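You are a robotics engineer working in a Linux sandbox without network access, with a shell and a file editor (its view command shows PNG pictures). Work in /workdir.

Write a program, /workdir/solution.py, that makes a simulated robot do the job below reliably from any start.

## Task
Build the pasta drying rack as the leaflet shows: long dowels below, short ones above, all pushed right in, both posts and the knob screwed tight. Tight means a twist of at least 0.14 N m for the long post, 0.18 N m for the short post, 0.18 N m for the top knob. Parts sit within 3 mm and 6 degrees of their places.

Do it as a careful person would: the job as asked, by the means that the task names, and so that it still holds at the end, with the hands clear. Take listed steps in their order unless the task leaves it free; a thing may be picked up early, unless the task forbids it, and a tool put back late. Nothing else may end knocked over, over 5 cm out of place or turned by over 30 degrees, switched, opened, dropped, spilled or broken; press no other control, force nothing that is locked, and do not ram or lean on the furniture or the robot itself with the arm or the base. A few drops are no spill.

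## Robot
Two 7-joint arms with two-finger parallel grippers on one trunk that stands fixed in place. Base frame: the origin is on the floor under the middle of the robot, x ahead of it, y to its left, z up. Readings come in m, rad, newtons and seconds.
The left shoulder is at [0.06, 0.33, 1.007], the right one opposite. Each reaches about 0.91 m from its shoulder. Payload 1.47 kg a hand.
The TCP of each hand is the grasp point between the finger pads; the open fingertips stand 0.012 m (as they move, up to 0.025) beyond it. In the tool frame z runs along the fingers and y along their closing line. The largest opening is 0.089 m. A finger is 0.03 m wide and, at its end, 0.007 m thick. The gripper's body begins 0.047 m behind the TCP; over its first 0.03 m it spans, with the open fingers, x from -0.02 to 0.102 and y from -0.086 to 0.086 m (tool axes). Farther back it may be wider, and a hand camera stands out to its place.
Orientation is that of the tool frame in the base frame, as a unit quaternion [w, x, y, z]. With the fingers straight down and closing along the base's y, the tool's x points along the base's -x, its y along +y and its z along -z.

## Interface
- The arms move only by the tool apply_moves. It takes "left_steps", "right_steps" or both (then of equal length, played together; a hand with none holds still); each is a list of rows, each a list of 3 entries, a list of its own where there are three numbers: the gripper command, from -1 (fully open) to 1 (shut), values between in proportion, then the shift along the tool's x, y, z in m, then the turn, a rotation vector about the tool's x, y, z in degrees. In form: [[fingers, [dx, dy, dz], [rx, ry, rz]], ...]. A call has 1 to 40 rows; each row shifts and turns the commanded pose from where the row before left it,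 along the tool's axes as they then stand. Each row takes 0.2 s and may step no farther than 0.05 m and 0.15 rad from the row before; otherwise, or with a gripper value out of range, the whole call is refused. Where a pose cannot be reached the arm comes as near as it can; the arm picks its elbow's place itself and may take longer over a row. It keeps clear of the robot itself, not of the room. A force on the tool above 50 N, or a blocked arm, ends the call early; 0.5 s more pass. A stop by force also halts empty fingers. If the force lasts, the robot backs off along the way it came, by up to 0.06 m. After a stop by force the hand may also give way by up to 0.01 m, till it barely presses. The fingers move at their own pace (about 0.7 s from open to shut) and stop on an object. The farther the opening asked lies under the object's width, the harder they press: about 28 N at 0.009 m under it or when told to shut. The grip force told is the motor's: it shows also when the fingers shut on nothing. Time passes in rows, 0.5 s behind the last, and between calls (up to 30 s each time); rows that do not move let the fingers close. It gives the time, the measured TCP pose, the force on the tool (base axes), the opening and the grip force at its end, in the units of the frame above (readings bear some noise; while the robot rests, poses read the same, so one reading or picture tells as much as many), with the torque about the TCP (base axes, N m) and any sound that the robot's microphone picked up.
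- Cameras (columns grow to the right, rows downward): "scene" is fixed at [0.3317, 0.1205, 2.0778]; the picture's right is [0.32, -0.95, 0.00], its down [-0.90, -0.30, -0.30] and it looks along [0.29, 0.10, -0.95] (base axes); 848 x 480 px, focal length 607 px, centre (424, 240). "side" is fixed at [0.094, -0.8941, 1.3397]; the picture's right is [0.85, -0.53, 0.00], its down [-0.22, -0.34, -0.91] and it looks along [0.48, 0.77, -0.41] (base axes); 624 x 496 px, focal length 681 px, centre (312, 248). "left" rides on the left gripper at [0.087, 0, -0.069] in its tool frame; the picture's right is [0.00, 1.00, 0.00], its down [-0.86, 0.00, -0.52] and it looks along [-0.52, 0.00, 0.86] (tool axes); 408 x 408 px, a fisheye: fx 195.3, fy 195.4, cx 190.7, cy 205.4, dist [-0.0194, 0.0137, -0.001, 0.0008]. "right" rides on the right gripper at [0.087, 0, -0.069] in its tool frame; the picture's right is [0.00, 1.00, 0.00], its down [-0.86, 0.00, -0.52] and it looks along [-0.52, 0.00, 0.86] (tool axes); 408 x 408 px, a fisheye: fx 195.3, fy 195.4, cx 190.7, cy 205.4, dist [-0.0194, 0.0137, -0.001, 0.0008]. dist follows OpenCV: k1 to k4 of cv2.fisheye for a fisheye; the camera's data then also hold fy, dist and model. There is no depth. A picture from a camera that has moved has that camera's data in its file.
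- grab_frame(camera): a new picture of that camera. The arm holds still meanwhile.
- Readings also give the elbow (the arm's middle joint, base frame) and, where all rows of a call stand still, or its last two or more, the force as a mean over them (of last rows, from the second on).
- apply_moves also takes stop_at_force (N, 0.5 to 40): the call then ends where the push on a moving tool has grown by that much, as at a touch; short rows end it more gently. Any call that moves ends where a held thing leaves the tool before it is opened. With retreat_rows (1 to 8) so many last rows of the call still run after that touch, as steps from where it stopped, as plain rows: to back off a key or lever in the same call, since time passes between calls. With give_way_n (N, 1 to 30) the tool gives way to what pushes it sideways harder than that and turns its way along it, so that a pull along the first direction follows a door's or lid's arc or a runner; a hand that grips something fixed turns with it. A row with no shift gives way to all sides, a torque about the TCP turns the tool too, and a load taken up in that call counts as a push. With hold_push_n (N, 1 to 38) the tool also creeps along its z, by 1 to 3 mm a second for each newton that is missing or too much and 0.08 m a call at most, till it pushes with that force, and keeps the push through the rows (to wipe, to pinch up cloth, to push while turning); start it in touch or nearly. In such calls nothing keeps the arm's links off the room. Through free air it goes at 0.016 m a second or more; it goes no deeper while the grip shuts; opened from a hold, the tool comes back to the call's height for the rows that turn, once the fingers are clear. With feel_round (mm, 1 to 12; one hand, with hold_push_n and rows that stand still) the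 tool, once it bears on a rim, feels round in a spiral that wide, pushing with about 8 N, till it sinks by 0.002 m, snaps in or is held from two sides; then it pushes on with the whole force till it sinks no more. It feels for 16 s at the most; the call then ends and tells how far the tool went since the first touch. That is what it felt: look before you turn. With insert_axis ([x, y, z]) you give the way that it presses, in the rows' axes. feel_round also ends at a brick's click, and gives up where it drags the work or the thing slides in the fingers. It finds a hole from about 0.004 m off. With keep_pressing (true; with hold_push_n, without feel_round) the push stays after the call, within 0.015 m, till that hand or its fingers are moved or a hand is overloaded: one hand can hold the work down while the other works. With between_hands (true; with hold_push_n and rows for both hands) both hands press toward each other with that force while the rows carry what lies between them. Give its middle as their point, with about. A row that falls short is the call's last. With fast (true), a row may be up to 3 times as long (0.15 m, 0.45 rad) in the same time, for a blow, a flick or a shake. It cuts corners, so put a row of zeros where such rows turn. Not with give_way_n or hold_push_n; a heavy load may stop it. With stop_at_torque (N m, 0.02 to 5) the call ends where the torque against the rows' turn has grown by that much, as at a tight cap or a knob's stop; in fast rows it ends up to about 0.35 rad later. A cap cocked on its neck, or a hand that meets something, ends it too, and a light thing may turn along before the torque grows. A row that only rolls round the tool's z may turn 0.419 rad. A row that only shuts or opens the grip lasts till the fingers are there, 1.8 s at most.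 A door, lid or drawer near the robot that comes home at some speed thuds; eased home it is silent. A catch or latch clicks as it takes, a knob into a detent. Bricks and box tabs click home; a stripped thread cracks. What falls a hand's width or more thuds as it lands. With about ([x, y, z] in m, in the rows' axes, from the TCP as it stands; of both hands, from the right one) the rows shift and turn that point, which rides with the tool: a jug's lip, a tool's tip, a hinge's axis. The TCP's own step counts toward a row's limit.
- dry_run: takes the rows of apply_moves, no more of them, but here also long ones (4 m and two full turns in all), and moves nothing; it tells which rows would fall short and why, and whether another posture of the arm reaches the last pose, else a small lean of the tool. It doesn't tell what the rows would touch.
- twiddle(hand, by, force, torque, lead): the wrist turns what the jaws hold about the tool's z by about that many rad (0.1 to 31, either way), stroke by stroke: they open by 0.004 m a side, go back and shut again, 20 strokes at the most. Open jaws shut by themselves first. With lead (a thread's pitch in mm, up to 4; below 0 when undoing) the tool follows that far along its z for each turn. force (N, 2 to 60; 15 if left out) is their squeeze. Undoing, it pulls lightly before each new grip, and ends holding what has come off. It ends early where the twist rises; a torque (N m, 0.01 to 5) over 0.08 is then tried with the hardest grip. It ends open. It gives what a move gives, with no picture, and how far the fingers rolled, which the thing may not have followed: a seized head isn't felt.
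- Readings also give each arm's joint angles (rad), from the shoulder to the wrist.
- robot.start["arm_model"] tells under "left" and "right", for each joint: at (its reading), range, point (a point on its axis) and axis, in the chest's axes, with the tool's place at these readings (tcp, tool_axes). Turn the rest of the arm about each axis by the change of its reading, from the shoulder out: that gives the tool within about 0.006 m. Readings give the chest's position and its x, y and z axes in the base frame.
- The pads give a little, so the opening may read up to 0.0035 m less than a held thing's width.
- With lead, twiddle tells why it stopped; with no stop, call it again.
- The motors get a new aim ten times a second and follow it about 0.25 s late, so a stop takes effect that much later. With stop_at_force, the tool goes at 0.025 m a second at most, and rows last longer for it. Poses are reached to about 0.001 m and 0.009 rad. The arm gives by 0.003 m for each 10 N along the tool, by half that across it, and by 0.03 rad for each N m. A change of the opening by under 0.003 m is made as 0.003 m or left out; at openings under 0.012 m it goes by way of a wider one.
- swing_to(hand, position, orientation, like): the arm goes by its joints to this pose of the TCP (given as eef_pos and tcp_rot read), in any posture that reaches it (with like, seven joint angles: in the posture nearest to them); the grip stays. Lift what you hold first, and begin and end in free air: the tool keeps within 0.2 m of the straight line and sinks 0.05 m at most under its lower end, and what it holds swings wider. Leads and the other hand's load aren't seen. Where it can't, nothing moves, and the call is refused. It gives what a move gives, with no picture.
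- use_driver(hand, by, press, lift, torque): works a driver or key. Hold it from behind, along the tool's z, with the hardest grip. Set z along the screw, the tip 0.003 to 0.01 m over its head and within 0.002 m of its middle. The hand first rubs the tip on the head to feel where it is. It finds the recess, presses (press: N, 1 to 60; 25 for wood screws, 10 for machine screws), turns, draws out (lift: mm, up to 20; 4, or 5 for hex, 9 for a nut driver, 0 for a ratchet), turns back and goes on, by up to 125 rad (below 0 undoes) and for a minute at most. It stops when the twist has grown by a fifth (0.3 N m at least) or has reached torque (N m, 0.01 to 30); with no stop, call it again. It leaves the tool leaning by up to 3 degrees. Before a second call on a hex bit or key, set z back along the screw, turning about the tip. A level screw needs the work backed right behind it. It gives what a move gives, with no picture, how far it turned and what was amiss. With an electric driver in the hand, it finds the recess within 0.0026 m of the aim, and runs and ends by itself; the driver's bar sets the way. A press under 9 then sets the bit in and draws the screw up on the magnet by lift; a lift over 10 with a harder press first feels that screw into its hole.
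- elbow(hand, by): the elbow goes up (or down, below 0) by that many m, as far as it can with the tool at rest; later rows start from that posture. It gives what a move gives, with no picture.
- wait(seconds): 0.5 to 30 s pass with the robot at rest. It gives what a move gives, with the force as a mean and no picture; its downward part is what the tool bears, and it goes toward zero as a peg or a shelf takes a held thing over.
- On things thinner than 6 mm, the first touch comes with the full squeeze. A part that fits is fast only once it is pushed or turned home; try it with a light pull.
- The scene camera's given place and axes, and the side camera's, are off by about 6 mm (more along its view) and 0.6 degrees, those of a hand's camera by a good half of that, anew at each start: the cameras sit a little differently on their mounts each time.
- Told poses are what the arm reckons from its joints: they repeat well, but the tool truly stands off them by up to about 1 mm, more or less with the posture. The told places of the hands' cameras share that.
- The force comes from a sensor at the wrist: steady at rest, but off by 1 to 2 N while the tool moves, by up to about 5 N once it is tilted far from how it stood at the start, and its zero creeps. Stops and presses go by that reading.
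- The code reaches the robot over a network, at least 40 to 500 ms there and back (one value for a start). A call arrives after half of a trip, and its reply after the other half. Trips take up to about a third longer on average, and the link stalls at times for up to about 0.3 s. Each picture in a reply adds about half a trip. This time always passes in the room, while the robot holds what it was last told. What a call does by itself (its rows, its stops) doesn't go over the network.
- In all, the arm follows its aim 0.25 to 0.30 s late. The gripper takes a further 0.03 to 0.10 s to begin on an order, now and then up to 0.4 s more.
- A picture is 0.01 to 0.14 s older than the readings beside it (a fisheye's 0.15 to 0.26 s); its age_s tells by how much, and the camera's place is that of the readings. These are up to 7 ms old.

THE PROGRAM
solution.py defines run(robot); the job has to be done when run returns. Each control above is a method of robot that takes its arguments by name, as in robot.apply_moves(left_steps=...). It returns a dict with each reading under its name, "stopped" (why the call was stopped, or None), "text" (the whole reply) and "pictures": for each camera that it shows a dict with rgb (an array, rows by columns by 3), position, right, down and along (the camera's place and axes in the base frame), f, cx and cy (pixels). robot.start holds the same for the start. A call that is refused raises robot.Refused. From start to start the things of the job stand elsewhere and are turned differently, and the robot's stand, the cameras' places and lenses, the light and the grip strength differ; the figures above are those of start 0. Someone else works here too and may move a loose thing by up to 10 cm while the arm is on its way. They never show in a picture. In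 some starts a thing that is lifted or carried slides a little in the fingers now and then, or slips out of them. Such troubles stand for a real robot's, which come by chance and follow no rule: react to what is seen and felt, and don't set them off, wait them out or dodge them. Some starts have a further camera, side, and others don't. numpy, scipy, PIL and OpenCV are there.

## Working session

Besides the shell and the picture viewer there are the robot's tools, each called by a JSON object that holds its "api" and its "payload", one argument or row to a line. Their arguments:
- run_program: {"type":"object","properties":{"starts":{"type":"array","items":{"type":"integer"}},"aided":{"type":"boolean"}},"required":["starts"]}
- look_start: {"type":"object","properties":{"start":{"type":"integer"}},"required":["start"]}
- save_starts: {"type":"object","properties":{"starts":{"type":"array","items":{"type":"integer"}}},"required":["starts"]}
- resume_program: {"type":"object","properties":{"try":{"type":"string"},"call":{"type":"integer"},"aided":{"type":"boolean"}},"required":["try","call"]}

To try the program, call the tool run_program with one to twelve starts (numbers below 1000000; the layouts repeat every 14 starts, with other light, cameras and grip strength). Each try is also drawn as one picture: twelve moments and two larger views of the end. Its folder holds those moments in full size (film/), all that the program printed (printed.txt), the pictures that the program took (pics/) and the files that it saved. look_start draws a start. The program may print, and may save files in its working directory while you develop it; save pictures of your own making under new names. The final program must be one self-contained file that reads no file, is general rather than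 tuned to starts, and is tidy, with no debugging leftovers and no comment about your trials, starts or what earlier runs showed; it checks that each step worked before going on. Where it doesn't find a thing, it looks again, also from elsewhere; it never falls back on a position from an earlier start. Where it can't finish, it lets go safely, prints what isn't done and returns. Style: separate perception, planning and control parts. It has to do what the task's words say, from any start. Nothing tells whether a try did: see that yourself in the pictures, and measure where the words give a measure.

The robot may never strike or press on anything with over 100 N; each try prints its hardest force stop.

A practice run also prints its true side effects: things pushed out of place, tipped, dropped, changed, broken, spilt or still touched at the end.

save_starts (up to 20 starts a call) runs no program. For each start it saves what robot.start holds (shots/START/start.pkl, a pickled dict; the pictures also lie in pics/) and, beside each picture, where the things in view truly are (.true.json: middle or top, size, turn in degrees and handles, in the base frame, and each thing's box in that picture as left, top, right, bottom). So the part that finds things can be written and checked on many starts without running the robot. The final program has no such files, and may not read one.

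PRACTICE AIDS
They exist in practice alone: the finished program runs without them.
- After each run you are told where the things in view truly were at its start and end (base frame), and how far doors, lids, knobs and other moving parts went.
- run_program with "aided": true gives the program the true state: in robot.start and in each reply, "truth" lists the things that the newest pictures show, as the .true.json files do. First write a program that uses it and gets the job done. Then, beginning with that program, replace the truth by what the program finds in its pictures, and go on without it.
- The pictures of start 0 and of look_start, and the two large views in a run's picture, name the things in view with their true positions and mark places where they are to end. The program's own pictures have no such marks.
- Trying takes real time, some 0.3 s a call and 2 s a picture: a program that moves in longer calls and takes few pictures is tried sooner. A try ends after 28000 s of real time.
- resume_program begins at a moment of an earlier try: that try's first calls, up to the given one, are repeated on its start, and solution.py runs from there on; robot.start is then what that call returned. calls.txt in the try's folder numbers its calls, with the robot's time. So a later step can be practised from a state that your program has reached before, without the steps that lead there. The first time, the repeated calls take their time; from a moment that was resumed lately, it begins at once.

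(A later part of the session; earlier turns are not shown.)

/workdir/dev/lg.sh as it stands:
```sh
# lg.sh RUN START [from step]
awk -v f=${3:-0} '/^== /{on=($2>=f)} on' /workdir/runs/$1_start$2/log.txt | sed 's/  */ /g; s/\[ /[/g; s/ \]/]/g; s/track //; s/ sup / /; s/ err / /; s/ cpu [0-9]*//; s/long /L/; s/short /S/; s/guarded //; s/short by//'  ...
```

```bash
cd /workdir; sh dev/lg.sh 026 1 2; sh dev/lg.sh 026 10 2
```

```text
== 2 set the Lpost on call 95 t 130 | #17 Lpost 1.00 [0. -1.1 0.5]; #18 Lpost 1.00 [-0.5 -1.6 0.5]; #19 foot 0.94 [-1.1 -0.2 -0.]; load moved [0.3 -0.3 -0.] #19 Lpost 0.36 [-2.4 1.2 29.6] TILT 1;Could not set the Lpost on: the left arm does not get to [0.6 0.1 0.9].;
== 2 set the Lpost on call 124 t 168 | #20 foot 0.90 [-1.2 -0.2 -0.]; load moved [-0.2 0.1 -0.4] #20 Lpost 0.29 [1.7 -1.6 19.7] TILT 17;Could not set the Lpost on: the left arm does not get to [0.6 0.1 0.9].;
== 2 set the Lpost on call 137 t 182 | #21 foot 0.90 [-1.2 -0.1 0.]; load moved [-0.3 0.2 0.2] #21 Lpost 0.14 [1.5 -1.2 19.7] TILT 18;Could not set the Lpost on: the left arm does not get to [0.6 0.1 0.9].;
== 2 set the Lpost on call 150 t 197 | #22 foot 0.90 [-1.2 -0.4 -0.]; load moved [-0.4 0.3 -0.3] #22 Lpost 0.29 [1.3 -1.2 21.] TILT 17;Could not set the Lpost on: the left arm does not get to [0.6 0.1 0.9].;Giving up. Not done: set the Lpost on; screw the long post tight; slide a hub onto the long post; turn a hole of that hub to the side; set long dowel 1 in; push long dowel 1 right in; turn the hub on; set long dowel 2 in; push long dowel 2 right in; turn the hub on;calls 163 t 212.0;spot [600. 137.4 740.1];


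== 2 set the Lpost on call 94 t 136 | #17 Lpost 1.00 [-0.6 0.8 0.6]; #18 Lpost 1.00 [-0.6 0.8 0.6]; #19 foot 0.87 [-0.2 1.5 0.]; load moved [-0.2 -0.1 -1.5] #19 Lpost 0.79 [-0.1 1.9 0.5]; l stop Sby [-0.1 -0.2 10.6] F [-0.8 0.1 0.9];
== 3 screw the Lpost tight call 122 t 176 | #20 foot 0.89 [0.2 0.3 0.1]; ! apply_moves 210.5 ['right hand out of reach, approached as far as the arm can: row 1 (row 1: joint 7 at its end (1 is at the shoulder); Sby 0.001 m and 0.122 rad)']; ! apply_moves 213.4 ['right hand out of reach, approached as far as the arm can: row 1 (row 1: joint 7 at its end (1 is at the shoulder); Sby 0.0 m and 0.227 rad)']; ! apply_moves 223.7 ['right hand out of reach, approached as far as the arm can: row 1 (row 1: joint 7 at its end (1 is at the shoulder); Sby 0.0 m and 0.244 rad)']; ! apply_moves 235.3 ['right hand out of reach, approached as far as the arm can: row 2 (row 2: joint 7 at its end (1 is at the shoulder); Sby 0.0 m and 0.244 rad)']; ! apply_moves 251.5 ['right hand out of reach, approached as far as the arm can: row 4 (row 4: joint 7 at its end (1 is at the shoulder); Sby 0.0 m and 0.14 rad)
== 3 screw the Lpost tight call 186 t 269 | #21 foot 0.89 [0.6 0.3 0.1]; ! apply_moves 298.9 ['right hand out of reach, approached as far as the arm can: row 1 (row 1: joint 7 at its end (1 is at the shoulder); Sby 0.001 m and 0.14 rad)']; ! apply_moves 302.1 ['right hand out of reach, approached as far as the arm can: row 1 (row 1: joint 7 at its end (1 is at the shoulder); Sby 0.0 m and 0.209 rad)']; ! apply_moves 311.9 ['right hand out of reach, approached as far as the arm can: row 1 (row 1: joint 7 at its end (1 is at the shoulder); Sby 0.0 m and 0.244 rad)']; ! apply_moves 324.0 ['right hand out of reach, approached as far as the arm can: row 2 (row 2: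 joint 7 at its end (1 is at the shoulder); Sby 0.0 m and 0.227 rad)'];Could not screw the Lpost tight: the right arm does not get to [0.6 -0. 0.9].; ! apply_moves 334.4 ['right hand out of reach, approached as far as the arm can: row
== 3 screw the Lpost tight call 239 t 344 | #22 foot 0.90 [0.9 -0.7 0.1]; ! apply_moves 370.6 ['right hand out of reach, approached as far as the arm can: row 1 (row 1: joint 7 at its end (1 is at the shoulder); Sby 0.001 m and 0.157 rad)']; ! apply_moves 375.3 ['right hand out of reach, approached as far as the arm can: row 1 (row 1: joint 7 at its end (1 is at the shoulder); Sby 0.0 m and 0.192 rad)']; ! apply_moves 385.2 ['right hand out of reach, approached as far as the arm can: row 1 (row 1: joint 7 at its end (1 is at the shoulder); Sby 0.001 m and 0.209 rad)'];Could not screw the Lpost tight: the right arm does not get to [0.6 -0. 0.9].; ! apply_moves 392.4 ['right hand out of reach, approached as far as the arm can: row 8 (row 8: joint 7 at its end (1 is at the shoulder); Sby 0.001 m and 0.087 rad)']; ! apply_moves 393.3 ['right hand out of reach, approached as far as the arm ca
== 3 screw the Lpost tight call 280 t 400 | #23 foot 0.90 [0.6 -0.2 0.1]; ! apply_moves 429.4 ['right hand out of reach, approached as far as the arm can: row 1 (row 1: joint 7 at its end (1 is at the shoulder); Sby 0.001 m and 0.192 rad)']; ! apply_moves 432.6 ['right hand out of reach, approached as far as the arm can: row 1 (row 1: joint 7 at its end (1 is at the shoulder); Sby 0.0 m and 0.14 rad)']; ! apply_moves 444.6 ['right hand out of reach, approached as far as the arm can: row 1 (row 1: joint 7 at its end (1 is at the shoulder); Sby 0.0 m and 0.209 rad)']; ! apply_moves 448.7 ['right hand out of reach, approached as far as the arm can: row 1 (row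 1: joint 7 at its end (1 is at the shoulder); Sby 0.001 m and 0.209 rad)']; ! apply_moves 449.6 ['right hand out of reach, approached as far as the arm can: row 1 (row 1: joint 7 at its end (1 is at the shoulder); Sby 0.002 m and 0.122
```

```bash
cd /workdir && wc -l dev/src/* && cat dev/src/00_head.py dev/src/10_parts.py
```

```text
   50 dev/src/00_head.py
  176 dev/src/10_parts.py
  364 dev/src/20_percep.py
  116 dev/src/30_plan.py
  175 dev/src/40_control.py
  510 dev/src/50_job.py
 1391 total
"""Builds the pasta drying rack.

The foot is drawn within reach of both arms. Each tier is then a post screwed onto the stack, a hub slid onto
the post and four dowels pushed into the hub while the other hand holds it. The knob closes the stack.
"""
import cv2
import numpy as np
from scipy.linalg import block_diag
from scipy.spatial.transform import Rotation

UP = np.array([0.0, 0.0, 1.0])


class Trouble(Exception):
    """A step did not work."""


def unit(vectors):
    return vectors / (np.linalg.norm(vectors, axis=-1, keepdims=True) + 1e-12)


def turn(axis, degrees):
    return Rotation.from_euler(axis, degrees, degrees=True).as_matrix()


def rotation_vector(matrix):
    return Rotation.from_matrix(matrix).as_rotvec()


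def rotation_matrix(vector):
    return cv2.Rodrigues(np.asarray(vector, float))[0]


def bearing(degrees):
    """The level unit vector that points at this angle from the base's x axis."""
    return np.array([np.cos(np.radians(degrees)), np.sin(np.radians(degrees)), 0.0])


def angle_of(vector):
    return float(np.degrees(np.arctan2(vector[1], vector[0])))


def wrap(degrees, period=360.0):
    return (degrees + period / 2) % period - period / 2


def at_height(point, z):
    return np.array([point[0], point[1], z])


# ---------------------------------------------------------------- the parts (m)

class Kind:
    """A turned part. Its profile lists (height, radius) round the convex piece by which it is seen."""

    def __init__(self, name, wood, profile, top, grip, opening,
                 shaded=-1.0, in_tray=0.005, rests=0.0, turns=0, torque=0.0):
        self.name, self.wood = name, wood
        self.profile = np.array(profile, float)
        self.radius = self.profile[:, 1].max()
        self.length = np.ptp(self.profile[:, 0])
        self.middle = (self.profile[0, 0] + self.profile[-1, 0]) / 2
        self.lies = self.profile[0, 0] < 0
        self.top = top              # its far end, with tenon and stud, from its origin
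        self.grip = grip            # where the pads take it, from its origin
        self.opening = opening      # of the fingers that go round it
        self.shaded = shaded        # below this height its outline is lost in its own shadow
        self.in_tray = in_tray      # its origin over the table, as it is laid out
        self.rests = rests          # how far it stands over its seat before it is screwed down
        self.turns = turns          # how many turns that takes
        self.torque = torque        # the twist that makes it tight (N m)


def rod(low, high, radius, bevel):
    return [(low, 0), (low, radius - bevel), (low + bevel, radius),
            (high - bevel, radius), (high, radius - bevel), (high, 0)]


FOOT = Kind('foot', 'dark', [(0, 0), (0, 0.081), (0.004, 0.0852), (0.0113, 0.0852), (0.013, 0.083), (0.022, 0.025),
                             (0.022, 0)], top=0.034, grip=0.028, opening=0.025, shaded=0.01, in_tray=0.0)
HUB = Kind('hub', 'dark', rod(0, 0.026, 0.029, 0.002), top=0.026, grip=0.013, opening=0.072)
LONG_POST = Kind('long post', 'light', rod(0, 0.105, 0.014, 0.0003), top=0.143, grip=0.0735, opening=0.06,
                 rests=0.004, turns=3, torque=0.14)
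SHORT_POST = Kind('short post', 'light', rod(0, 0.062, 0.014, 0.0003), top=0.1, grip=0.035, opening=0.06,
                  rests=0.004, turns=3, torque=0.18)
KNOB = Kind('top knob', 'light', [(0.016, 0), (0.016, 0.014), (0.019, 0.0167), (0.0305, 0.0167), (0.034, 0.012),
                                  (0.036, 0.004), (0.036, 0)], top=0.036, grip=0.024, opening=0.06,
            shaded=0.02, rests=0.007, turns=6, torque=0.18)
LONG_DOWEL = Kind('long dowel', 'light', rod(-0.0775, 0.0775, 0.005, 0.001), top=0.0775, grip=0.0, opening=0.028,
                  in_tray=0.021)
SHORT_DOWEL = Kind('short dowel', 'light', rod(-0.0575, 0.0575, 0.005, 0.001), top=0.0575, grip=0.0, opening=0.028,
                   in_tray=0.021)
KIT = {FOOT: 1, HUB: 2, LONG_POST: 1, SHORT_POST: 1, KNOB: 1, LONG_DOWEL: 4, SHORT_DOWEL: 4}

TABLE_GUESS = 0.74      # the hand cameras measure the true height
TOUCH_HEIGHT = 0.0502   # of the TCP over the table, when the pitched fingers touch the foot beside its stud
HOLE_RADIUS = 0.0053
HOLE_DEPTH = 0.0195
STAGGER = 45.0          # degrees between the dowels of the two tiers

PAD = np.array([-0.006, 0.0, 0.0145])           # the middle of the shut pads, in the tool frame
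FINGERTIP = np.array([0.015, 0.0, 0.025])       # their upper front edge


def gripper_boxes(opening):
    """The gripper as boxes in the tool frame, each given by a grid of points: the body, then the fingers."""
    half = opening / 2
    boxes = [((-0.04, 0.034), (-0.055, 0.055), (-0.13, -0.05))]
    for side in (-1, 1):
        boxes += [((-0.015, 0.015), (side * half, side * (half + 0.009)), (-0.02, 0.026 - 1.6 * opening ** 2)),
                  ((-0.017, 0.017), (side * (half + 0.004), side * (half + 0.022)), (-0.047, -0.004)),
                  ((-0.017, 0.017), (side * (half + 0.004), side * (half + 0.045)), (-0.06, -0.03))]
    return [np.stack(np.meshgrid(*(np.linspace(*span, 4) for span in box)), -1).reshape(-1, 3) for box in boxes]


class Thing:
    """A part at a place, with the direction of its axis."""

    def __init__(self, kind, place, axis=UP):
        self.kind, self.place, self.axis = kind, np.array(place, float), np.array(axis, float)
        self.support = 0.0      # the share of its outline that the last pictures bore out

    def copy(self):
        return Thing(self.kind, self.place, self.axis)

    def into(self, place, axes):
        """The same thing, given in the frame of a pose."""
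        return Thing(self.kind, (self.place - place) @ axes, self.axis @ axes)

    def out_of(self, place, axes):
        return Thing(self.kind, place + axes @ self.place, axes @ self.axis)

    @property
    def centre(self):
        return self.place + self.axis * self.kind.middle

    @property
    def lying(self):
        return abs(self.axis[2]) < 0.7

    def distance(self, points):
        """How far points lie from the cylinder that holds the whole part."""
        offset = points - self.place
        along = offset @ self.axis
        across = np.linalg.norm(offset - along[..., None] * self.axis, axis=-1)
        beyond = np.maximum(along - self.kind.top, min(self.kind.profile[0, 0], 0) - along)
        return np.hypot(np.maximum(beyond, 0), np.maximum(across - self.kind.radius, 0))

    def outline(self, eye, spacing=0.005):
        """Points on the silhouette as seen from the eye, and the outward directions across it."""
        heights, radii = self.kind.profile.T
        rise, spread = np.diff(heights), np.diff(radii)
        length = np.hypot(rise, spread)
        face_up, face_out = -spread / length, rise / length
        height = (eye - self.place) @ self.axis
        toward = eye - self.place - height * self.axis + 1e-6
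        distance = np.linalg.norm(toward)
        toward /= distance
        aside = np.cross(self.axis, toward)

        count = int(np.clip(2 * np.pi * self.kind.radius / spacing * 2, 16, 64))
        round_ = (np.arange(count) + 0.5) * 2 * np.pi / count
        facing = (face_up * (height - heights[:-1]) - face_out * radii[:-1])[:, None] \
            + (face_out * distance)[:, None] * np.cos(round_) > 0
        face, step = np.nonzero(facing[:-1] != facing[1:])
        h, r, angle = heights[face + 1], radii[face + 1], round_[step]
        up, out = face_up[face] + face_up[face + 1], face_out[face] + face_out[face + 1]
        on_ring = np.ones(len(h), bool)
        for i in np.nonzero((rise > 0.01) & (np.abs(spread) < 1e-6) & (radii[:-1] < distance))[0]:
            along = np.linspace(heights[i], heights[i + 1], int(rise[i] / spacing / 1.5) + 3)[1:-1]
            for side in (-1, 1):
                ones = np.ones(len(along))
                h, r = np.r_[h, along], np.r_[r, ones * radii[i]]
                angle = np.r_[angle, ones * side * np.arccos(radii[i] / distance)]
                up, out, on_ring = np.r_[up, 0 * ones], np.r_[out, ones], np.r_[on_ring, ones < 0]

        radial = np.outer(np.cos(angle), toward) + np.outer(np.sin(angle), aside)
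        points = self.place + np.outer(h, self.axis) + r[:, None] * radial
        tangents = np.where(on_ring[:, None], np.cross(self.axis, radial), self.axis)
        across = unit(np.cross(tangents, points - eye))
        outward = np.outer(up, self.axis) + out[:, None] * radial
        return points, across * np.sign(np.sum(across * outward, axis=1))[:, None]


class Tier:
    """A hub on the rack, the directions of its dowels, and the side (1 is left) from which they go in."""

    def __init__(self, dowel, side, height):
        self.dowel, self.side, self.height = dowel, side, height
        self.spokes = []
        self.home = HUB.radius - HOLE_DEPTH + dowel.length / 2    # from the axis to the middle of a dowel

    def turn(self, degrees):
        self.spokes = [angle + degrees for angle in self.spokes]


class Rack:
    """What has been built so far. It stands loose, so its place is measured anew at every step."""

    def __init__(self, foot):
        self.foot = foot
        self.stack = []     # (kind, height of its origin)
        self.tiers = []
        self.seat = foot.place[2] + FOOT.length     # the height at which the next part ends up
        self.top = foot.place[2] + FOOT.top

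    def at(self, z):
        return at_height(self.foot.place, z)

    def add(self, kind):
        self.stack.append((kind, self.seat))
        self.top = max(self.top, self.seat + kind.top)
        self.seat += kind.length

    def hub(self, tier):
        return Thing(HUB, self.at(tier.height - HUB.middle))

    def spoke(self, tier, angle):
        return Thing(tier.dowel, self.at(tier.height) + bearing(angle) * tier.home, bearing(angle))

    @property
    def things(self):
        return ([self.foot] + [Thing(kind, self.at(z)) for kind, z in self.stack]
                + [self.spoke(tier, angle) for tier in self.tiers for angle in tier.spokes])
```

```bash
cd /workdir && cat dev/src/20_percep.py
```

```text
# ---------------------------------------------------------------- perception

def ramp(values, low, high):
    return np.clip((values - low) / (high - low), 0, 1).astype(np.float32)


class View:
    """A picture, its camera, and maps of where it shows light and dark wood."""

    def __init__(self, picture, mount, grippers=()):
        """The mount is the camera's shift and turn off its told pose, in its own axes."""
        self.mount = mount
        self.told_place = np.array(picture['position'], float)
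        self.told_axes = Rotation.from_matrix(
            np.array([picture['right'], picture['down'], picture['along']], float).T).as_matrix()
        self.focal = np.array([picture['f'], picture.get('fy', picture['f'])], float)
        self.centre = np.array([picture['cx'], picture['cy']], float)
        self.fisheye = np.array(picture['dist'], float) if picture.get('model') == 'fisheye' else None
        self.rgb = cv2.GaussianBlur(np.asarray(picture['rgb'], np.float32), (0, 0), 0.6)
        self.classify()
        self.clear = np.ones(self.rgb.shape[:2], np.float32)
        if self.fisheye is not None:
            rows, columns = np.indices(self.clear.shape)
            self.clear[np.hypot(columns - self.centre[0], rows - self.centre[1]) > 1.02 * self.focal[0]] = 0
        for place, axes, opening in grippers:
            for box in gripper_boxes(opening):
                self.hide(place + box @ axes.T)

    def classify(self):
        red, green, blue = np.log(self.rgb + 6).transpose(2, 0, 1)
        self.green = (green - red > 0.04) & (green - blue > 0.04) & (green > np.log(50))
        cast = np.median((red - blue)[self.green]) if self.green.mean() > 0.03 else 0.0
        warmth = red - blue - cast
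        wood = ramp(warmth, 0.15, 0.33) * ramp(red - green - cast / 2, 0.0, 0.1)
        yellowness = (green - blue - cast / 2) / np.maximum(warmth, 0.15)
        light = ramp(cv2.GaussianBlur(yellowness, (0, 0), 0.7), 0.46, 0.58)
        self.wood = {'light': wood * light, 'dark': wood * (1 - light)}

    def hide(self, points):
        """Blanks the part of the picture that a convex body with these points takes up."""
        points = points[unit(points - self.place) @ self.axes[:, 2] > 0.25]
        if len(points) > 3:
            hull = cv2.convexHull(np.round(self.project(points)).astype(np.int32))
            cv2.fillConvexPoly(self.clear, hull, 0)
            cv2.polylines(self.clear, [hull], True, 0, 3)

    def without(self, things):
        for thing in things:
            self.hide(thing.outline(self.place)[0])
        return self

    @property
    def place(self):
        return self.told_place + self.told_axes @ self.mount[:3]

    @property
    def axes(self):
        return self.told_axes @ rotation_matrix(self.mount[3:])

    def bend(self, angle):
        return angle * (1 + sum(k * angle ** (2 * i + 2) for i, k in enumerate(self.fisheye)))

    def project(self, points):
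        local = (points - self.place) @ self.axes
        flat, depth = local[..., :2], local[..., 2:]
        if self.fisheye is None:
            return self.centre + self.focal * flat / depth
        off = np.linalg.norm(flat, axis=-1, keepdims=True) + 1e-12
        return self.centre + self.focal * flat / off * self.bend(np.arctan2(off, depth))

    def rays(self, pixels):
        flat = (np.asarray(pixels, float) - self.centre) / self.focal
        off = np.linalg.norm(flat, axis=-1, keepdims=True) + 1e-12
        if self.fisheye is None:
            angle = np.arctan(off)
        else:
            angle = off
            for _ in range(5):
                angle = angle + off - self.bend(angle)
        return np.concatenate([flat / off * np.sin(angle), np.cos(angle)], -1) @ self.axes.T

    def on_level(self, pixels, z):
        rays = self.rays(pixels)
        return self.place + rays * (z - self.place[2]) / np.minimum(rays[..., 2:], -0.05)

    @staticmethod
    def sample(image, pixels):
        grid = np.asarray(pixels, np.float32)
        flat = grid.reshape(-1, grid.shape[-2], 2)
        values = cv2.remap(image, flat, None, cv2.INTER_LINEAR, borderMode=cv2.BORDER_CONSTANT)
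        return values.reshape(grid.shape[:-1] + image.shape[2:])

    def edges(self, thing, reach):
        """Follows a thing's outline. Gives its points that are in clear view, the outward directions,
        how far out (as an angle) the wood's edge lies from each, and whether there is one."""
        points, across = thing.outline(self.place)
        pixels = self.project(points)
        outward = self.project(points + 1e-4 * across) - pixels
        per_pixel = 1e-4 / np.linalg.norm(outward, axis=1) / np.linalg.norm(points - self.place, axis=1)
        steps = np.arange(-reach - 3, reach + 3.1, 0.5)
        lines = pixels[:, None] + steps[:, None] * unit(outward)[:, None]
        clear = self.sample(self.clear, lines)
        colour, wood = self.sample(self.rgb, lines), self.sample(self.wood[thing.kind.wood], lines)
        change = np.linalg.norm(colour[:, 8:-4] - colour[:, 4:-8], axis=2)
        leaves = np.maximum(wood[:, 1:-11], wood[:, 3:-9]) - np.minimum(wood[:, 9:-3], wood[:, 11:-1])
        score = np.sqrt(change) * leaves * clear[:, 3:-9] * clear[:, 9:-3]
        peak = (change[:, 1:-1] >= change[:, :-2]) & (change[:, 1:-1] > change[:, 2:])
        best = np.argmax(score[:, 1:-1] * peak, axis=1) + 1
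        row = np.arange(len(points))
        before, here, after = (change[row, best + i] for i in (-1, 0, 1))
        offset = steps[6 + best] + 0.25 * np.clip((before - after) / np.minimum(before - 2 * here + after, -1e-3), -2, 2)
        found = peak[row, best - 1] & (leaves[row, best] > 0.3) & (score[row, best] > 1.2)
        seen = clear[:, len(steps) // 2 - 3:len(steps) // 2 + 4].min(axis=1) > 0.9
        seen &= (points - thing.place) @ thing.axis > thing.kind.shaded
        return points[seen], across[seen], (offset * per_pixel)[seen], found[seen]

    def search(self, kind, level, allowed, lying):
        """Things of a kind with their centres on a level that suit the wood in the picture, the best first.
        allowed tells for an array of places which of them count."""
        wood, block = self.wood[kind.wood], 16 if self.fisheye is None else 24
        soft = cv2.GaussianBlur(wood, (0, 0), 0.7)
        filled = cv2.dilate(wood, np.ones((1, 1) if kind.wood == 'light' else (15, 15), np.uint8))
        pixels = np.argwhere((filled > 0.6) | (self.clear == 0))[:, ::-1]
        pixels = pixels[(pixels.sum(axis=1) % 2 == 0)]
        pixels = pixels[allowed(self.on_level(pixels, level))]
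        cells = pixels[:, 0] // block * 1000 + pixels[:, 1] // block
        hits = []
        for cell in np.unique(cells):
            group = pixels[cells == cell]
            middle = group.mean(axis=0)
            centre = self.on_level(middle, level)
            for axis in [bearing(a) for a in range(0, 180, 4)] if lying else [UP]:
                points, across = Thing(kind, centre - axis * kind.middle, axis).outline(self.place, 0.008)
                inner, outer = (group[:, None] + self.project(points + across * gap) - middle for gap in (-0.004, 0.004))
                clear = self.sample(self.clear, inner) * self.sample(self.clear, outer)
                contrast = clear * (self.sample(soft, inner) - self.sample(soft, outer))
                scores = contrast.sum(axis=1) / np.maximum(clear.sum(axis=1), 0.6 * len(points))
                hits.append((scores.max(), group[np.argmax(scores)], axis))
        things = []
        for score, pixel, axis in sorted(hits, key=lambda hit: -hit[0]):
            thing = Thing(kind, self.on_level(pixel, level) - axis * kind.middle, axis)
            if score > 0.3 and len(things) < 10 and all(separation(thing, other) > kind.radius + 0.005 for other in things):
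                things.append(thing)
        return things

    def hole(self, hub):
        """The direction of the hub's hole that faces the camera, or None if there is no dark spot."""
        angles = angle_of(self.place - hub.place) + np.arange(-52, 52.1, 0.5)
        ring = np.exp(2j * np.pi * np.arange(16) / 16)
        spots = np.r_[ring * 0.002, ring * (HOLE_RADIUS - 0.001), ring * (HOLE_RADIUS + 0.0015)]
        round_ = np.radians(angles)[:, None] + np.arcsin(spots.real / HUB.radius)
        brightness = np.log(self.rgb.mean(axis=2) + 6)
        darkness = []
        for rise in np.linspace(-0.003, 0.003, 7):
            wall = [np.cos(round_) * HUB.radius, np.sin(round_) * HUB.radius, spots.imag + rise + 0 * round_]
            pixels = self.project(hub.centre + np.stack(wall, -1))
            values = self.sample(brightness, pixels)
            around = np.minimum(values[:, 32:], np.median(values[:, 32:], axis=1, keepdims=True))
            in_view = self.sample(self.clear, pixels)[:, :16].mean(axis=1) > 0.6
            darkness.append((around.mean(axis=1) - values[:, :32].mean(axis=1)) * in_view)
        darkness = np.max(darkness, axis=0)
        return float(angles[darkness > 0.9 * darkness.max()].mean()) if darkness.max() > 0.2 else None

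    def spokes(self, hub, dowel):
        """The direction of a full tier's dowels, up to a quarter turn, or None if they don't show."""
        angles = np.arange(0, 360, 0.5)
        out = np.array([bearing(angle) for angle in angles])[:, None]
        middles = hub.centre + out * np.linspace(0.05, dowel.length, 20)[:, None]
        aside = unit(np.cross(out, middles - self.place))
        contrast = 0
        for gap, weight in ((-0.003, 1), (0.003, 1), (-0.007, -1), (0.007, -1)):
            contrast = contrast + weight / 2 * self.sample(self.wood['light'], self.project(middles + gap * aside))
        clear = self.sample(self.clear, self.project(middles))
        totals = [values.sum(axis=1).reshape(4, -1).sum(axis=0) for values in (contrast * clear, clear)]
        score = totals[0] / np.maximum(totals[1], 30)
        best = angles[np.argmax(score)]
        near = wrap(angles[:len(score)] - best, 90)[score > 0.8 * score.max()]
        return float(best + near[np.abs(near) < 5].mean()) if score.max() > 0.35 else None


def separation(thing, other):
    """How far a thing's centre lies from the nearest point on the other's axis."""
    offset = thing.centre - other.centre
    along = np.clip(offset @ other.axis, -other.kind.length / 2, other.kind.length / 2)
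    return np.linalg.norm(offset - along * other.axis)


def doubt(shifts, turns=(0, 0, 0), heading=0.0):
    """How far a thing may be off: along the heading, across it and upward (m), and about these (rad)."""
    frame = turn('z', heading)
    return block_diag(frame * shifts, frame * turns)


def on_its_level(thing):
    return doubt((0.02, 0.02, 0.0005), (0, 0, 0.1 * thing.lying))


def fit(things, views, doubts, reach=6, mount=None, rise=0.0):
    """Moves the things till their outlines lie on the edges in the views.

    Each outline may also swell by a fraction of a pixel. If the mount of the views is given, it is corrected
    too. All things may be off in height together by about rise; how far they have risen is returned.
    """
    shared = 7 * len(things)
    spread = block_diag(*[block_diag(each, 0.4) for each in doubts],
                        np.diag([0.004] * 3 + [0.006] * 3) * (mount is not None), rise)
    moved = np.zeros(shared + 7)
    for reach in (reach, reach, max(reach // 2, 3), 3, 2, 2):
        rows, gaps, owners, seen = [], [], [], np.zeros(len(things))
        for view in views:
            eye, axes, focal = view.place, view.axes, view.focal[0]
            for i, thing in enumerate(things):
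                points, across, offsets, found = view.edges(thing, reach)
                seen[i] += len(points)
                points, across = points[found], across[found]
                distance = np.linalg.norm(points - eye, axis=1, keepdims=True)
                row = np.zeros((len(points), shared + 7))
                row[:, 7 * i:7 * i + 3] = across / distance
                row[:, 7 * i + 3:7 * i + 6] = np.cross(points - thing.centre, across) / distance
                row[:, 7 * i + 6] = 1 / focal
                row[:, shared:shared + 3] = -across @ axes / distance
                row[:, shared + 3:shared + 6] = np.cross(across, (points - eye) / distance) @ axes
                row[:, -1:] = across[:, 2:] / distance
                rows.append(row * focal)
                gaps.append(offsets[found] * focal - (spread @ moved)[7 * i + 6])
                owners.append(np.full(len(points), i))
        rows, gaps, owners = np.concatenate(rows) @ spread, np.concatenate(gaps), np.concatenate(owners)
        step = np.zeros_like(moved)
        for width in (reach / 2, reach / 3, 0.8, 0.6):
            weights = 1 / (1 + ((gaps - rows @ step) / width) ** 2) ** 2
            step = np.linalg.solve(rows.T @ (rows * weights[:, None]) + np.eye(len(step)),
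                                   rows.T @ (weights * gaps) - moved)
        close = np.abs(gaps - rows @ step) < 1.0
        moved += step
        step = spread @ step
        for i, thing in enumerate(things):
            centre = thing.centre + step[7 * i:7 * i + 3] + UP * step[-1]
            thing.axis = rotation_matrix(step[7 * i + 3:7 * i + 6]) @ thing.axis
            thing.place = centre - thing.axis * thing.kind.middle
            thing.support = close[owners == i].sum() / max(seen[i], 10 * len(views))
        if mount is not None:
            mount += step[shared:-1]
    return (spread @ moved)[-1]


class Eyes:
    """Finds and measures parts in pictures. It moves nothing."""

    def __init__(self, body):
        self.body = body
        self.mounts = {camera: np.zeros(6) for camera in ('scene', 'left', 'right')}
        self.table = TABLE_GUESS
        self.table_edge = None
        self.sweeps = {}

    def look(self, camera):
        picture = self.body.picture(camera)
        hands = self.body.hands.values() if camera in self.body.hands else []
        return View(picture, self.mounts[camera], [(*hand.pose, hand.width) for hand in hands])

    def find_table(self, view):
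        green = cv2.morphologyEx(view.green.astype(np.uint8), cv2.MORPH_OPEN, np.ones((3, 3), np.uint8))
        count, labels, sizes, _ = cv2.connectedComponentsWithStats(green)
        if count < 2:
            raise Trouble('the table is not in view')
        pixels = np.argwhere(labels == 1 + np.argmax(sizes[1:, cv2.CC_STAT_AREA]))[:, ::-1]
        corners = view.on_level(pixels, self.table)[:, :2].astype(np.float32)
        self.table_edge = cv2.approxPolyDP(cv2.convexHull(corners, clockwise=False), 0.004, True)[:, 0]

    def within_reach(self, places):
        """Which of the places lie on the table and near enough to a shoulder."""
        flat = places[..., :2]
        good = np.any([np.linalg.norm(flat - hand.chain.shoulder[:2], axis=-1) < 0.9
                       for hand in self.body.hands.values()], axis=0)
        for corner, following in zip(self.table_edge, np.roll(self.table_edge, -1, axis=0)):
            along = unit(following - corner)
            good &= (flat - corner) @ [-along[1], along[0]] > 0.015
        return good

    def as_laid_out(self, view, kind):
        """What may be parts of a kind, as they are laid out in their trays."""
        level = self.table + kind.in_tray + kind.middle
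        return view.search(kind, level, self.within_reach, kind.lies)

    def locate(self, view, guess, radius):
        """The part of the guessed kind that is nearest to the guess, or None."""
        def near(places):
            return (np.linalg.norm(places - guess.centre, axis=-1) < radius) & self.within_reach(places)

        found = view.search(guess.kind, guess.centre[2], near, guess.lying)[:5]
        for thing in found:
            if thing.axis @ guess.axis < 0:
                thing.place, thing.axis = thing.centre + thing.axis * thing.kind.middle, -thing.axis
            fit([thing], [view], [on_its_level(thing)])
        best = max([thing.support for thing in found], default=0)
        found = [thing for thing in found if thing.support > max(0.5, best - 0.2)]
        return min(found, key=lambda thing: np.linalg.norm(thing.centre - guess.centre), default=None)

    def track(self, view, guess, radius=0.13):
        """Like locate, for a part that most likely is still where it was."""
        thing = guess.copy()
        fit([thing], [view], [on_its_level(thing)])
        return thing if thing.support > 0.7 else self.locate(view, guess, radius)

    def calibrate(self, camera, views, guesses):
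        """Measures how a hand camera sits and how high the table is, from several views of standing parts."""
        parts = []
        for guess in guesses:
            best = max(views, key=lambda view: view.edges(guess, 2)[0].shape[0] / len(guess.outline(view.place)[0])
                       - 4 * np.linalg.norm(view.place - guess.centre))
            part = self.locate(best, guess, 0.12 if guess.kind is FOOT else 0.045)
            if part is not None:
                parts.append(part)
        rise = 0.0
        for reach in (9, 4):
            if len(parts) < 2:
                raise Trouble(f'the {camera} camera sees too few parts')
            rise += fit(parts, views, [doubt((0.02, 0.02, 0.0002))] * len(parts), reach, self.mounts[camera], 0.03)
            parts = [part for part in parts if part.support > 0.55]
        self.sweeps[camera] = (views, parts)
        return parts, self.table + rise

    def set_table(self, height):
        """Takes a height of the table that was felt, and measures the hand cameras' mounts again with it."""
        self.table = height
        for camera, (views, parts) in self.sweeps.items():
            for part in parts:
                part.place[2] = height + part.kind.in_tray
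            fit(parts, views, [doubt((0.02, 0.02, 0.0003))] * len(parts), 4, self.mounts[camera])
        self.sweeps = {}

    def work_spot(self, view, foot):
        """The place for the rack: near the robot, midway between the things to both sides of the foot."""
        x = np.linspace(WORK_X - 0.04, WORK_X + 0.08, 13)
        y = foot.place[1] + np.arange(-0.25, 0.25, 0.005)
        places = np.stack([*np.meshgrid(x, y), np.full((len(y), len(x)), self.table)], -1)
        free = (view.sample(view.green.astype(np.float32), view.project(places)) > 0.5) | (foot.distance(places) < 0.012)
        room = [np.abs(y[free.mean(axis=1) < 0.6] - each).min(initial=0.13) for each in y]
        return np.array([WORK_X, y[np.argmax(np.minimum(room, 0.13) - 0.2 * np.abs(y - foot.place[1]))], self.table])

    def follow_rack(self, view, rack):
        """Measures where the rack stands, by its foot and, where it shows well, its uppermost hub."""
        foot = self.track(view, rack.foot)
        if foot is None:
            raise Trouble('the rack is not where it was')
        rack.foot.place[:2] = foot.place[:2]
        if rack.tiers:
            hub = rack.hub(rack.tiers[-1])
            fit([hub], [view], [doubt((0.001, 0.001, 0.0003))], reach=4)
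            if hub.support > 0.5:
                rack.foot.place[:2] = hub.place[:2]

    @staticmethod
    def measure_load(view, hand):
        """Measures how the part in the hand sits between the pads."""
        load = hand.load
        heading = angle_of(np.cross(UP, hand.pose[1][:, 1]))
        if load.kind.lies:
            fit([load], [view], [doubt((0.005, 0.0007, 0.001), (0, 0.01, 0.005), heading)], reach=8)
        else:
            fit([load], [view], [doubt((0.003, 0.0005, 0.002), (0, 0, 0), heading)], reach=8)
        return load
```

```bash
cd /workdir && cat dev/src/30_plan.py dev/src/40_control.py
```

```text
# ---------------------------------------------------------------- planning

WORK_X = 0.6        # the rack is built this far ahead, where a hand can also point straight down at it
PITCH = 45.0
WRIST_RANGE = 2.85  # rad to either side, for screwing


def tool_axes(heading, pitch=PITCH):
    """Tool axes with the fingers tipped by pitch from straight down toward the heading, camera uppermost."""
    return turn('z', heading) @ turn('y', -pitch) @ np.diag([1.0, -1.0, -1.0])


def pose_at(point, heading, pitch=PITCH):
    """The pose that has the middle of the pads at a point."""
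    axes = tool_axes(heading, pitch)
    return point - axes @ PAD, axes


def clearance(place, axes, opening, obstacles):
    """How near the gripper comes to the obstacles on its way straight down to a pose."""
    camera = np.array([[x, y, -0.07] for x in (0.06, 0.1) for y in (-0.03, 0.03)])
    points = place + np.concatenate(gripper_boxes(opening) + [camera]) @ axes.T
    points = points + np.arange(0, 0.2, 0.02)[:, None, None] * UP
    return min([obstacle.distance(points).min() for obstacle in obstacles], default=1.0)


def grasp_heading(chain, part, obstacles, bias=0.0):
    """The heading from which an arm takes a loose part best, or None if it cannot."""
    outward = angle_of(part.place - chain.shoulder)
    if part.lying:
        headings = [outward + wrap(angle_of(part.axis) - outward, 180)]
    else:
        headings = outward + np.arange(-45.0, 46.0, 15.0)
    point = part.place + part.axis * part.kind.grip

    def merit(heading):
        room = clearance(*pose_at(point, heading), part.kind.opening, obstacles)
        return min(room, 0.03) - 1e-4 * abs(heading - outward - bias)

    for heading in sorted(headings, key=merit, reverse=True):
        if all(chain.posture(*pose_at(point + UP * rise, heading)) is not None for rise in (0, 0.14)):
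            return heading
    return None


def survey_poses(hub, side):
    """Poses over a hub in its tray, from which a hand camera sees the parts from many sides."""
    over = np.array([WORK_X - 0.02, hub.place[1] - side * 0.05, hub.place[2] + 0.22])
    poses = [(over, tool_axes(heading, 0)) for heading in (-100, 100, 0)]
    for offset, heading in (((0.06, 0.07 * side, 0), -55 * side), ((0.04, -0.07 * side, 0), 15 * side),
                            ((0.14, 0, 0.02), -15 * side)):
        poses.append((over + offset, tool_axes(heading)))
    return poses


class Chain:
    """Kinematics of one arm, and routes for it in joint space."""
    REST = np.array([0.0, 0.3, 0.0, 1.6, 0.0, 0.6, 0.0])
    STIFF = np.array([0.6, 0.5, 0.8, 0.1, 0.7, 0.2, 0.15])
    LONGEST_LEG = 1.1

    def __init__(self, start, side):
        model = start['arm_model'][side]
        axes, chest = np.array(start['chest axes']).T, np.array(start['chest position'])
        self.zero, self.limits = np.array(model['at']), np.array(model['range'])
        self.points = np.array(model['point']) @ axes.T + chest
        self.axes = np.array(model['axis']) @ axes.T
        self.axes /= np.linalg.norm(self.axes, axis=1)[:, None]
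        self.tcp = axes @ np.array(model['tcp']) + chest
        self.tool = Rotation.from_matrix(axes @ np.array(model['tool_axes']).T).as_matrix()
        self.shoulder = self.points[1]

    def forward(self, joints):
        """The TCP, the tool axes, and a point and a direction of every joint."""
        frame, shift, points, axes = np.eye(3), np.zeros(3), [], []
        for point, axis, angle in zip(self.points, self.axes, joints - self.zero):
            points.append(frame @ point + shift)
            axes.append(frame @ axis)
            step = rotation_matrix(axis * angle)
            shift = shift + frame @ (point - step @ point)
            frame = frame @ step
        return frame @ self.tcp + shift, frame @ self.tool, np.array(points), np.array(axes)

    def solve(self, place, axes, seed, rest=None):
        """Joints for a pose, leaning toward rest, and the distance by which they miss it."""
        joints = np.array(seed, float)
        rest = joints.copy() if rest is None else rest
        for left in range(70, 0, -1):
            tcp, tool, points, joint_axes = self.forward(joints)
            error = np.r_[place - tcp, 0.3 * rotation_vector(axes @ tool.T)]
            jacobian = np.vstack([np.cross(joint_axes, tcp - points).T, 0.3 * joint_axes.T])
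            step = jacobian.T @ np.linalg.solve(jacobian @ jacobian.T + 1e-4 * np.eye(6), error)
            if left > 12:
                swivel = np.linalg.svd(jacobian)[2][-1]
                step += 0.4 * swivel * (swivel @ (self.STIFF * (rest - joints)))
            step *= min(1.0, 0.3 / (np.abs(step).max() + 1e-9))
            joints = np.clip(joints + step, self.limits[:, 0] + 0.03, self.limits[:, 1] - 0.03)
        return joints, float(np.linalg.norm(error))

    def posture(self, place, axes):
        """The usual posture for a pose, or None if the pose is out of reach."""
        joints, miss = self.solve(place, axes, self.REST, self.REST)
        return joints if miss < 0.001 else None

    def route(self, first, last, splits=4):
        """Postures from first to last, in legs that are short and keep near the straight line."""
        begin, end = self.forward(first)[0], self.forward(last)[0]
        middle = (first + last) / 2
        place, axes = self.forward(middle)[:2]
        straight = np.linalg.norm(place - (begin + end) / 2) < 0.04 and place[2] > min(begin[2], end[2]) - 0.015
        if splits == 0 or (straight and np.abs(last - first).max() < self.LONGEST_LEG):
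            return [last]
        middle = self.solve((begin + end) / 2, axes, middle)[0]
        return self.route(first, middle, splits - 1) + self.route(middle, last, splits - 1)


# ---------------------------------------------------------------- control

class Body:
    """The robot with its newest readings."""

    def __init__(self, robot):
        self.robot = robot
        self.readings = robot.start
        self.hands = {side: Hand(self, side) for side in ('left', 'right')}

    def call(self, control, **arguments):
        reply = getattr(self.robot, control)(**arguments)
        if 'left_eef_pos' in reply:
            self.readings = reply
        return reply

    def picture(self, camera):
        """Pictures lag behind the readings, so the arms come to rest first."""
        self.call('wait', seconds=0.5)
        return self.robot.grab_frame(camera=camera)['pictures'][camera]

    def step_both(self, aims):
        """One row that takes both hands to their aims, given as {hand: (place, axes)}."""
        rows = {hand.side + '_steps': hand.rows_to(*aim, count=1) for hand, aim in aims.items()}
        stopped = self.call('apply_moves', **rows)['stopped']
        for hand, aim in aims.items():
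            hand.aim = hand.pose if stopped else aim
        return stopped


class Hand:
    """One arm with its gripper. It keeps track of the commanded pose, from which all rows start."""
    WIDEST = 0.089

    def __init__(self, body, side):
        self.body, self.side = body, side
        self.sign = 1 if side == 'left' else -1
        self.chain = Chain(body.robot.start, side)
        self.aim = self.pose
        self.held = None    # the loose part between the pads, in the tool frame
        self.fingers = 1.0 if self.reading('finger_force') > 5 else self.command_for(self.width)

    def reading(self, name):
        return np.array(self.body.readings[f'{self.side}_{name}'], float)

    @property
    def pose(self):
        w, x, y, z = self.reading('tcp_rot')
        return self.reading('eef_pos'), Rotation.from_quat([x, y, z, w]).as_matrix()

    @property
    def place(self):
        return self.reading('eef_pos')

    @property
    def width(self):
        return float(self.reading('grip_width'))

    @property
    def joints(self):
        return self.reading('joint angles')

    @property
    def force(self):
        return self.reading('contact_force')

    @property
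    def torque(self):
        return self.reading('ft_torque')

    @property
    def load(self):
        return self.held.out_of(*self.pose)

    def grips(self, width):
        return -0.004 < self.width - width < 0.002

    def command_for(self, opening):
        return float(np.clip(1 - 2 * opening / self.WIDEST, -1, 1))

    def rows_between(self, poses):
        rows = []
        for (place, axes), (next_place, next_axes) in zip(poses, poses[1:]):
            rows.append([self.fingers, (axes.T @ (next_place - place)).tolist(),
                         np.degrees(rotation_vector(axes.T @ next_axes)).tolist()])
        return rows

    def line_to(self, place, axes, step=0.04, count=None):
        begin, begin_axes = self.aim
        vector = rotation_vector(begin_axes.T @ axes)
        count = count or int(max(np.linalg.norm(place - begin) / step, np.linalg.norm(vector) / 0.13)) + 1
        return [(begin + (place - begin) * t, begin_axes @ rotation_matrix(vector * t))
                for t in np.linspace(0, 1, count + 1)[1:]]

    def rows_to(self, place, axes, count):
        return self.rows_between([self.aim] + self.line_to(place, axes, count=count))

    def follow(self, poses, **options):
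        """Goes through the poses, one row each. Tells why it was stopped, if it was."""
        for first in range(0, len(poses), 40):
            part = poses[first:first + 40]
            rows = self.rows_between([self.aim] + part)
            stopped = self.body.call('apply_moves', **{self.side + '_steps': rows}, **options)['stopped']
            self.aim = self.pose if stopped else part[-1]
            if stopped:
                return stopped
        return None

    def move(self, place, axes=None, step=0.04, **options):
        axes = self.aim[1] if axes is None else axes
        return self.follow(self.line_to(np.asarray(place, float), axes, step), **options)

    def shift(self, offset, **options):
        return self.move(self.aim[0] + offset, **options)

    def roll(self, degrees, sink=0.0, **options):
        """Turns about the tool's z, and sinks along it early in the turn."""
        (place, axes), count = self.aim, int(abs(degrees) / 20) + 1
        return self.follow([(place + axes[:, 2] * sink * min(1, 3 * i / count), axes @ turn('z', degrees * i / count))
                            for i in range(1, count + 1)], **options)

    def corrected(self, place, axes, gain=1.0):
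        """The aim that makes up for the way in which the arm stands off the pose."""
        now, now_axes = self.pose
        lag = rotation_matrix(0.7 * gain * rotation_vector(axes @ now_axes.T))
        return self.aim[0] + gain * (place - now), lag @ self.aim[1]

    def settle(self, place, axes):
        """Goes to a pose in free air, as exactly as the arm can."""
        self.move(place, axes)
        for _ in range(2):
            if np.linalg.norm(self.place - place) > 0.0005:
                self.move(*self.corrected(place, axes, 0.8))
        if np.linalg.norm(self.place - place) > 0.003:
            raise Trouble(f'the {self.side} arm does not get to {np.round(place, 3)}')

    def rest(self, rows=1):
        self.follow([self.aim] * rows)

    def open(self, opening):
        self.fingers = self.command_for(opening)
        self.rest()

    def close(self):
        self.fingers = 1.0
        self.rest()
        return self.width

    def swing(self, joints, splits=2):
        """One leg of a route. If the robot refuses it, it goes in halves, and at last in a straight line."""
        aim = self.chain.forward(joints)[:2]
        x, y, z, w = Rotation.from_matrix(aim[1]).as_quat()
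        try:
            stopped = self.body.call('swing_to', hand=self.side, position=aim[0].tolist(),
                                     orientation=[w, x, y, z], like=joints.tolist())['stopped']
        except self.body.robot.Refused:
            if splits == 0:
                return self.move(*aim)
            return self.swing((self.joints + joints) / 2, splits - 1) or self.swing(joints, splits - 1)
        self.aim = self.pose if stopped else aim
        return stopped

    def travel(self, place, axes, opening=None):
        """Goes by the joints to the usual posture for a pose."""
        posture = self.chain.posture(place, axes)
        if posture is None:
            raise Trouble(f'{np.round(place, 3)} is out of reach of the {self.side} arm')
        for joints in self.chain.route(self.joints, posture):
            stopped = self.swing(joints)
            if stopped and 'left the tool' not in stopped:
                raise Trouble(f'the {self.side} arm was stopped on its way: {stopped}')
        if opening is not None and abs(opening - self.width) > 0.003:
            self.open(opening)
```

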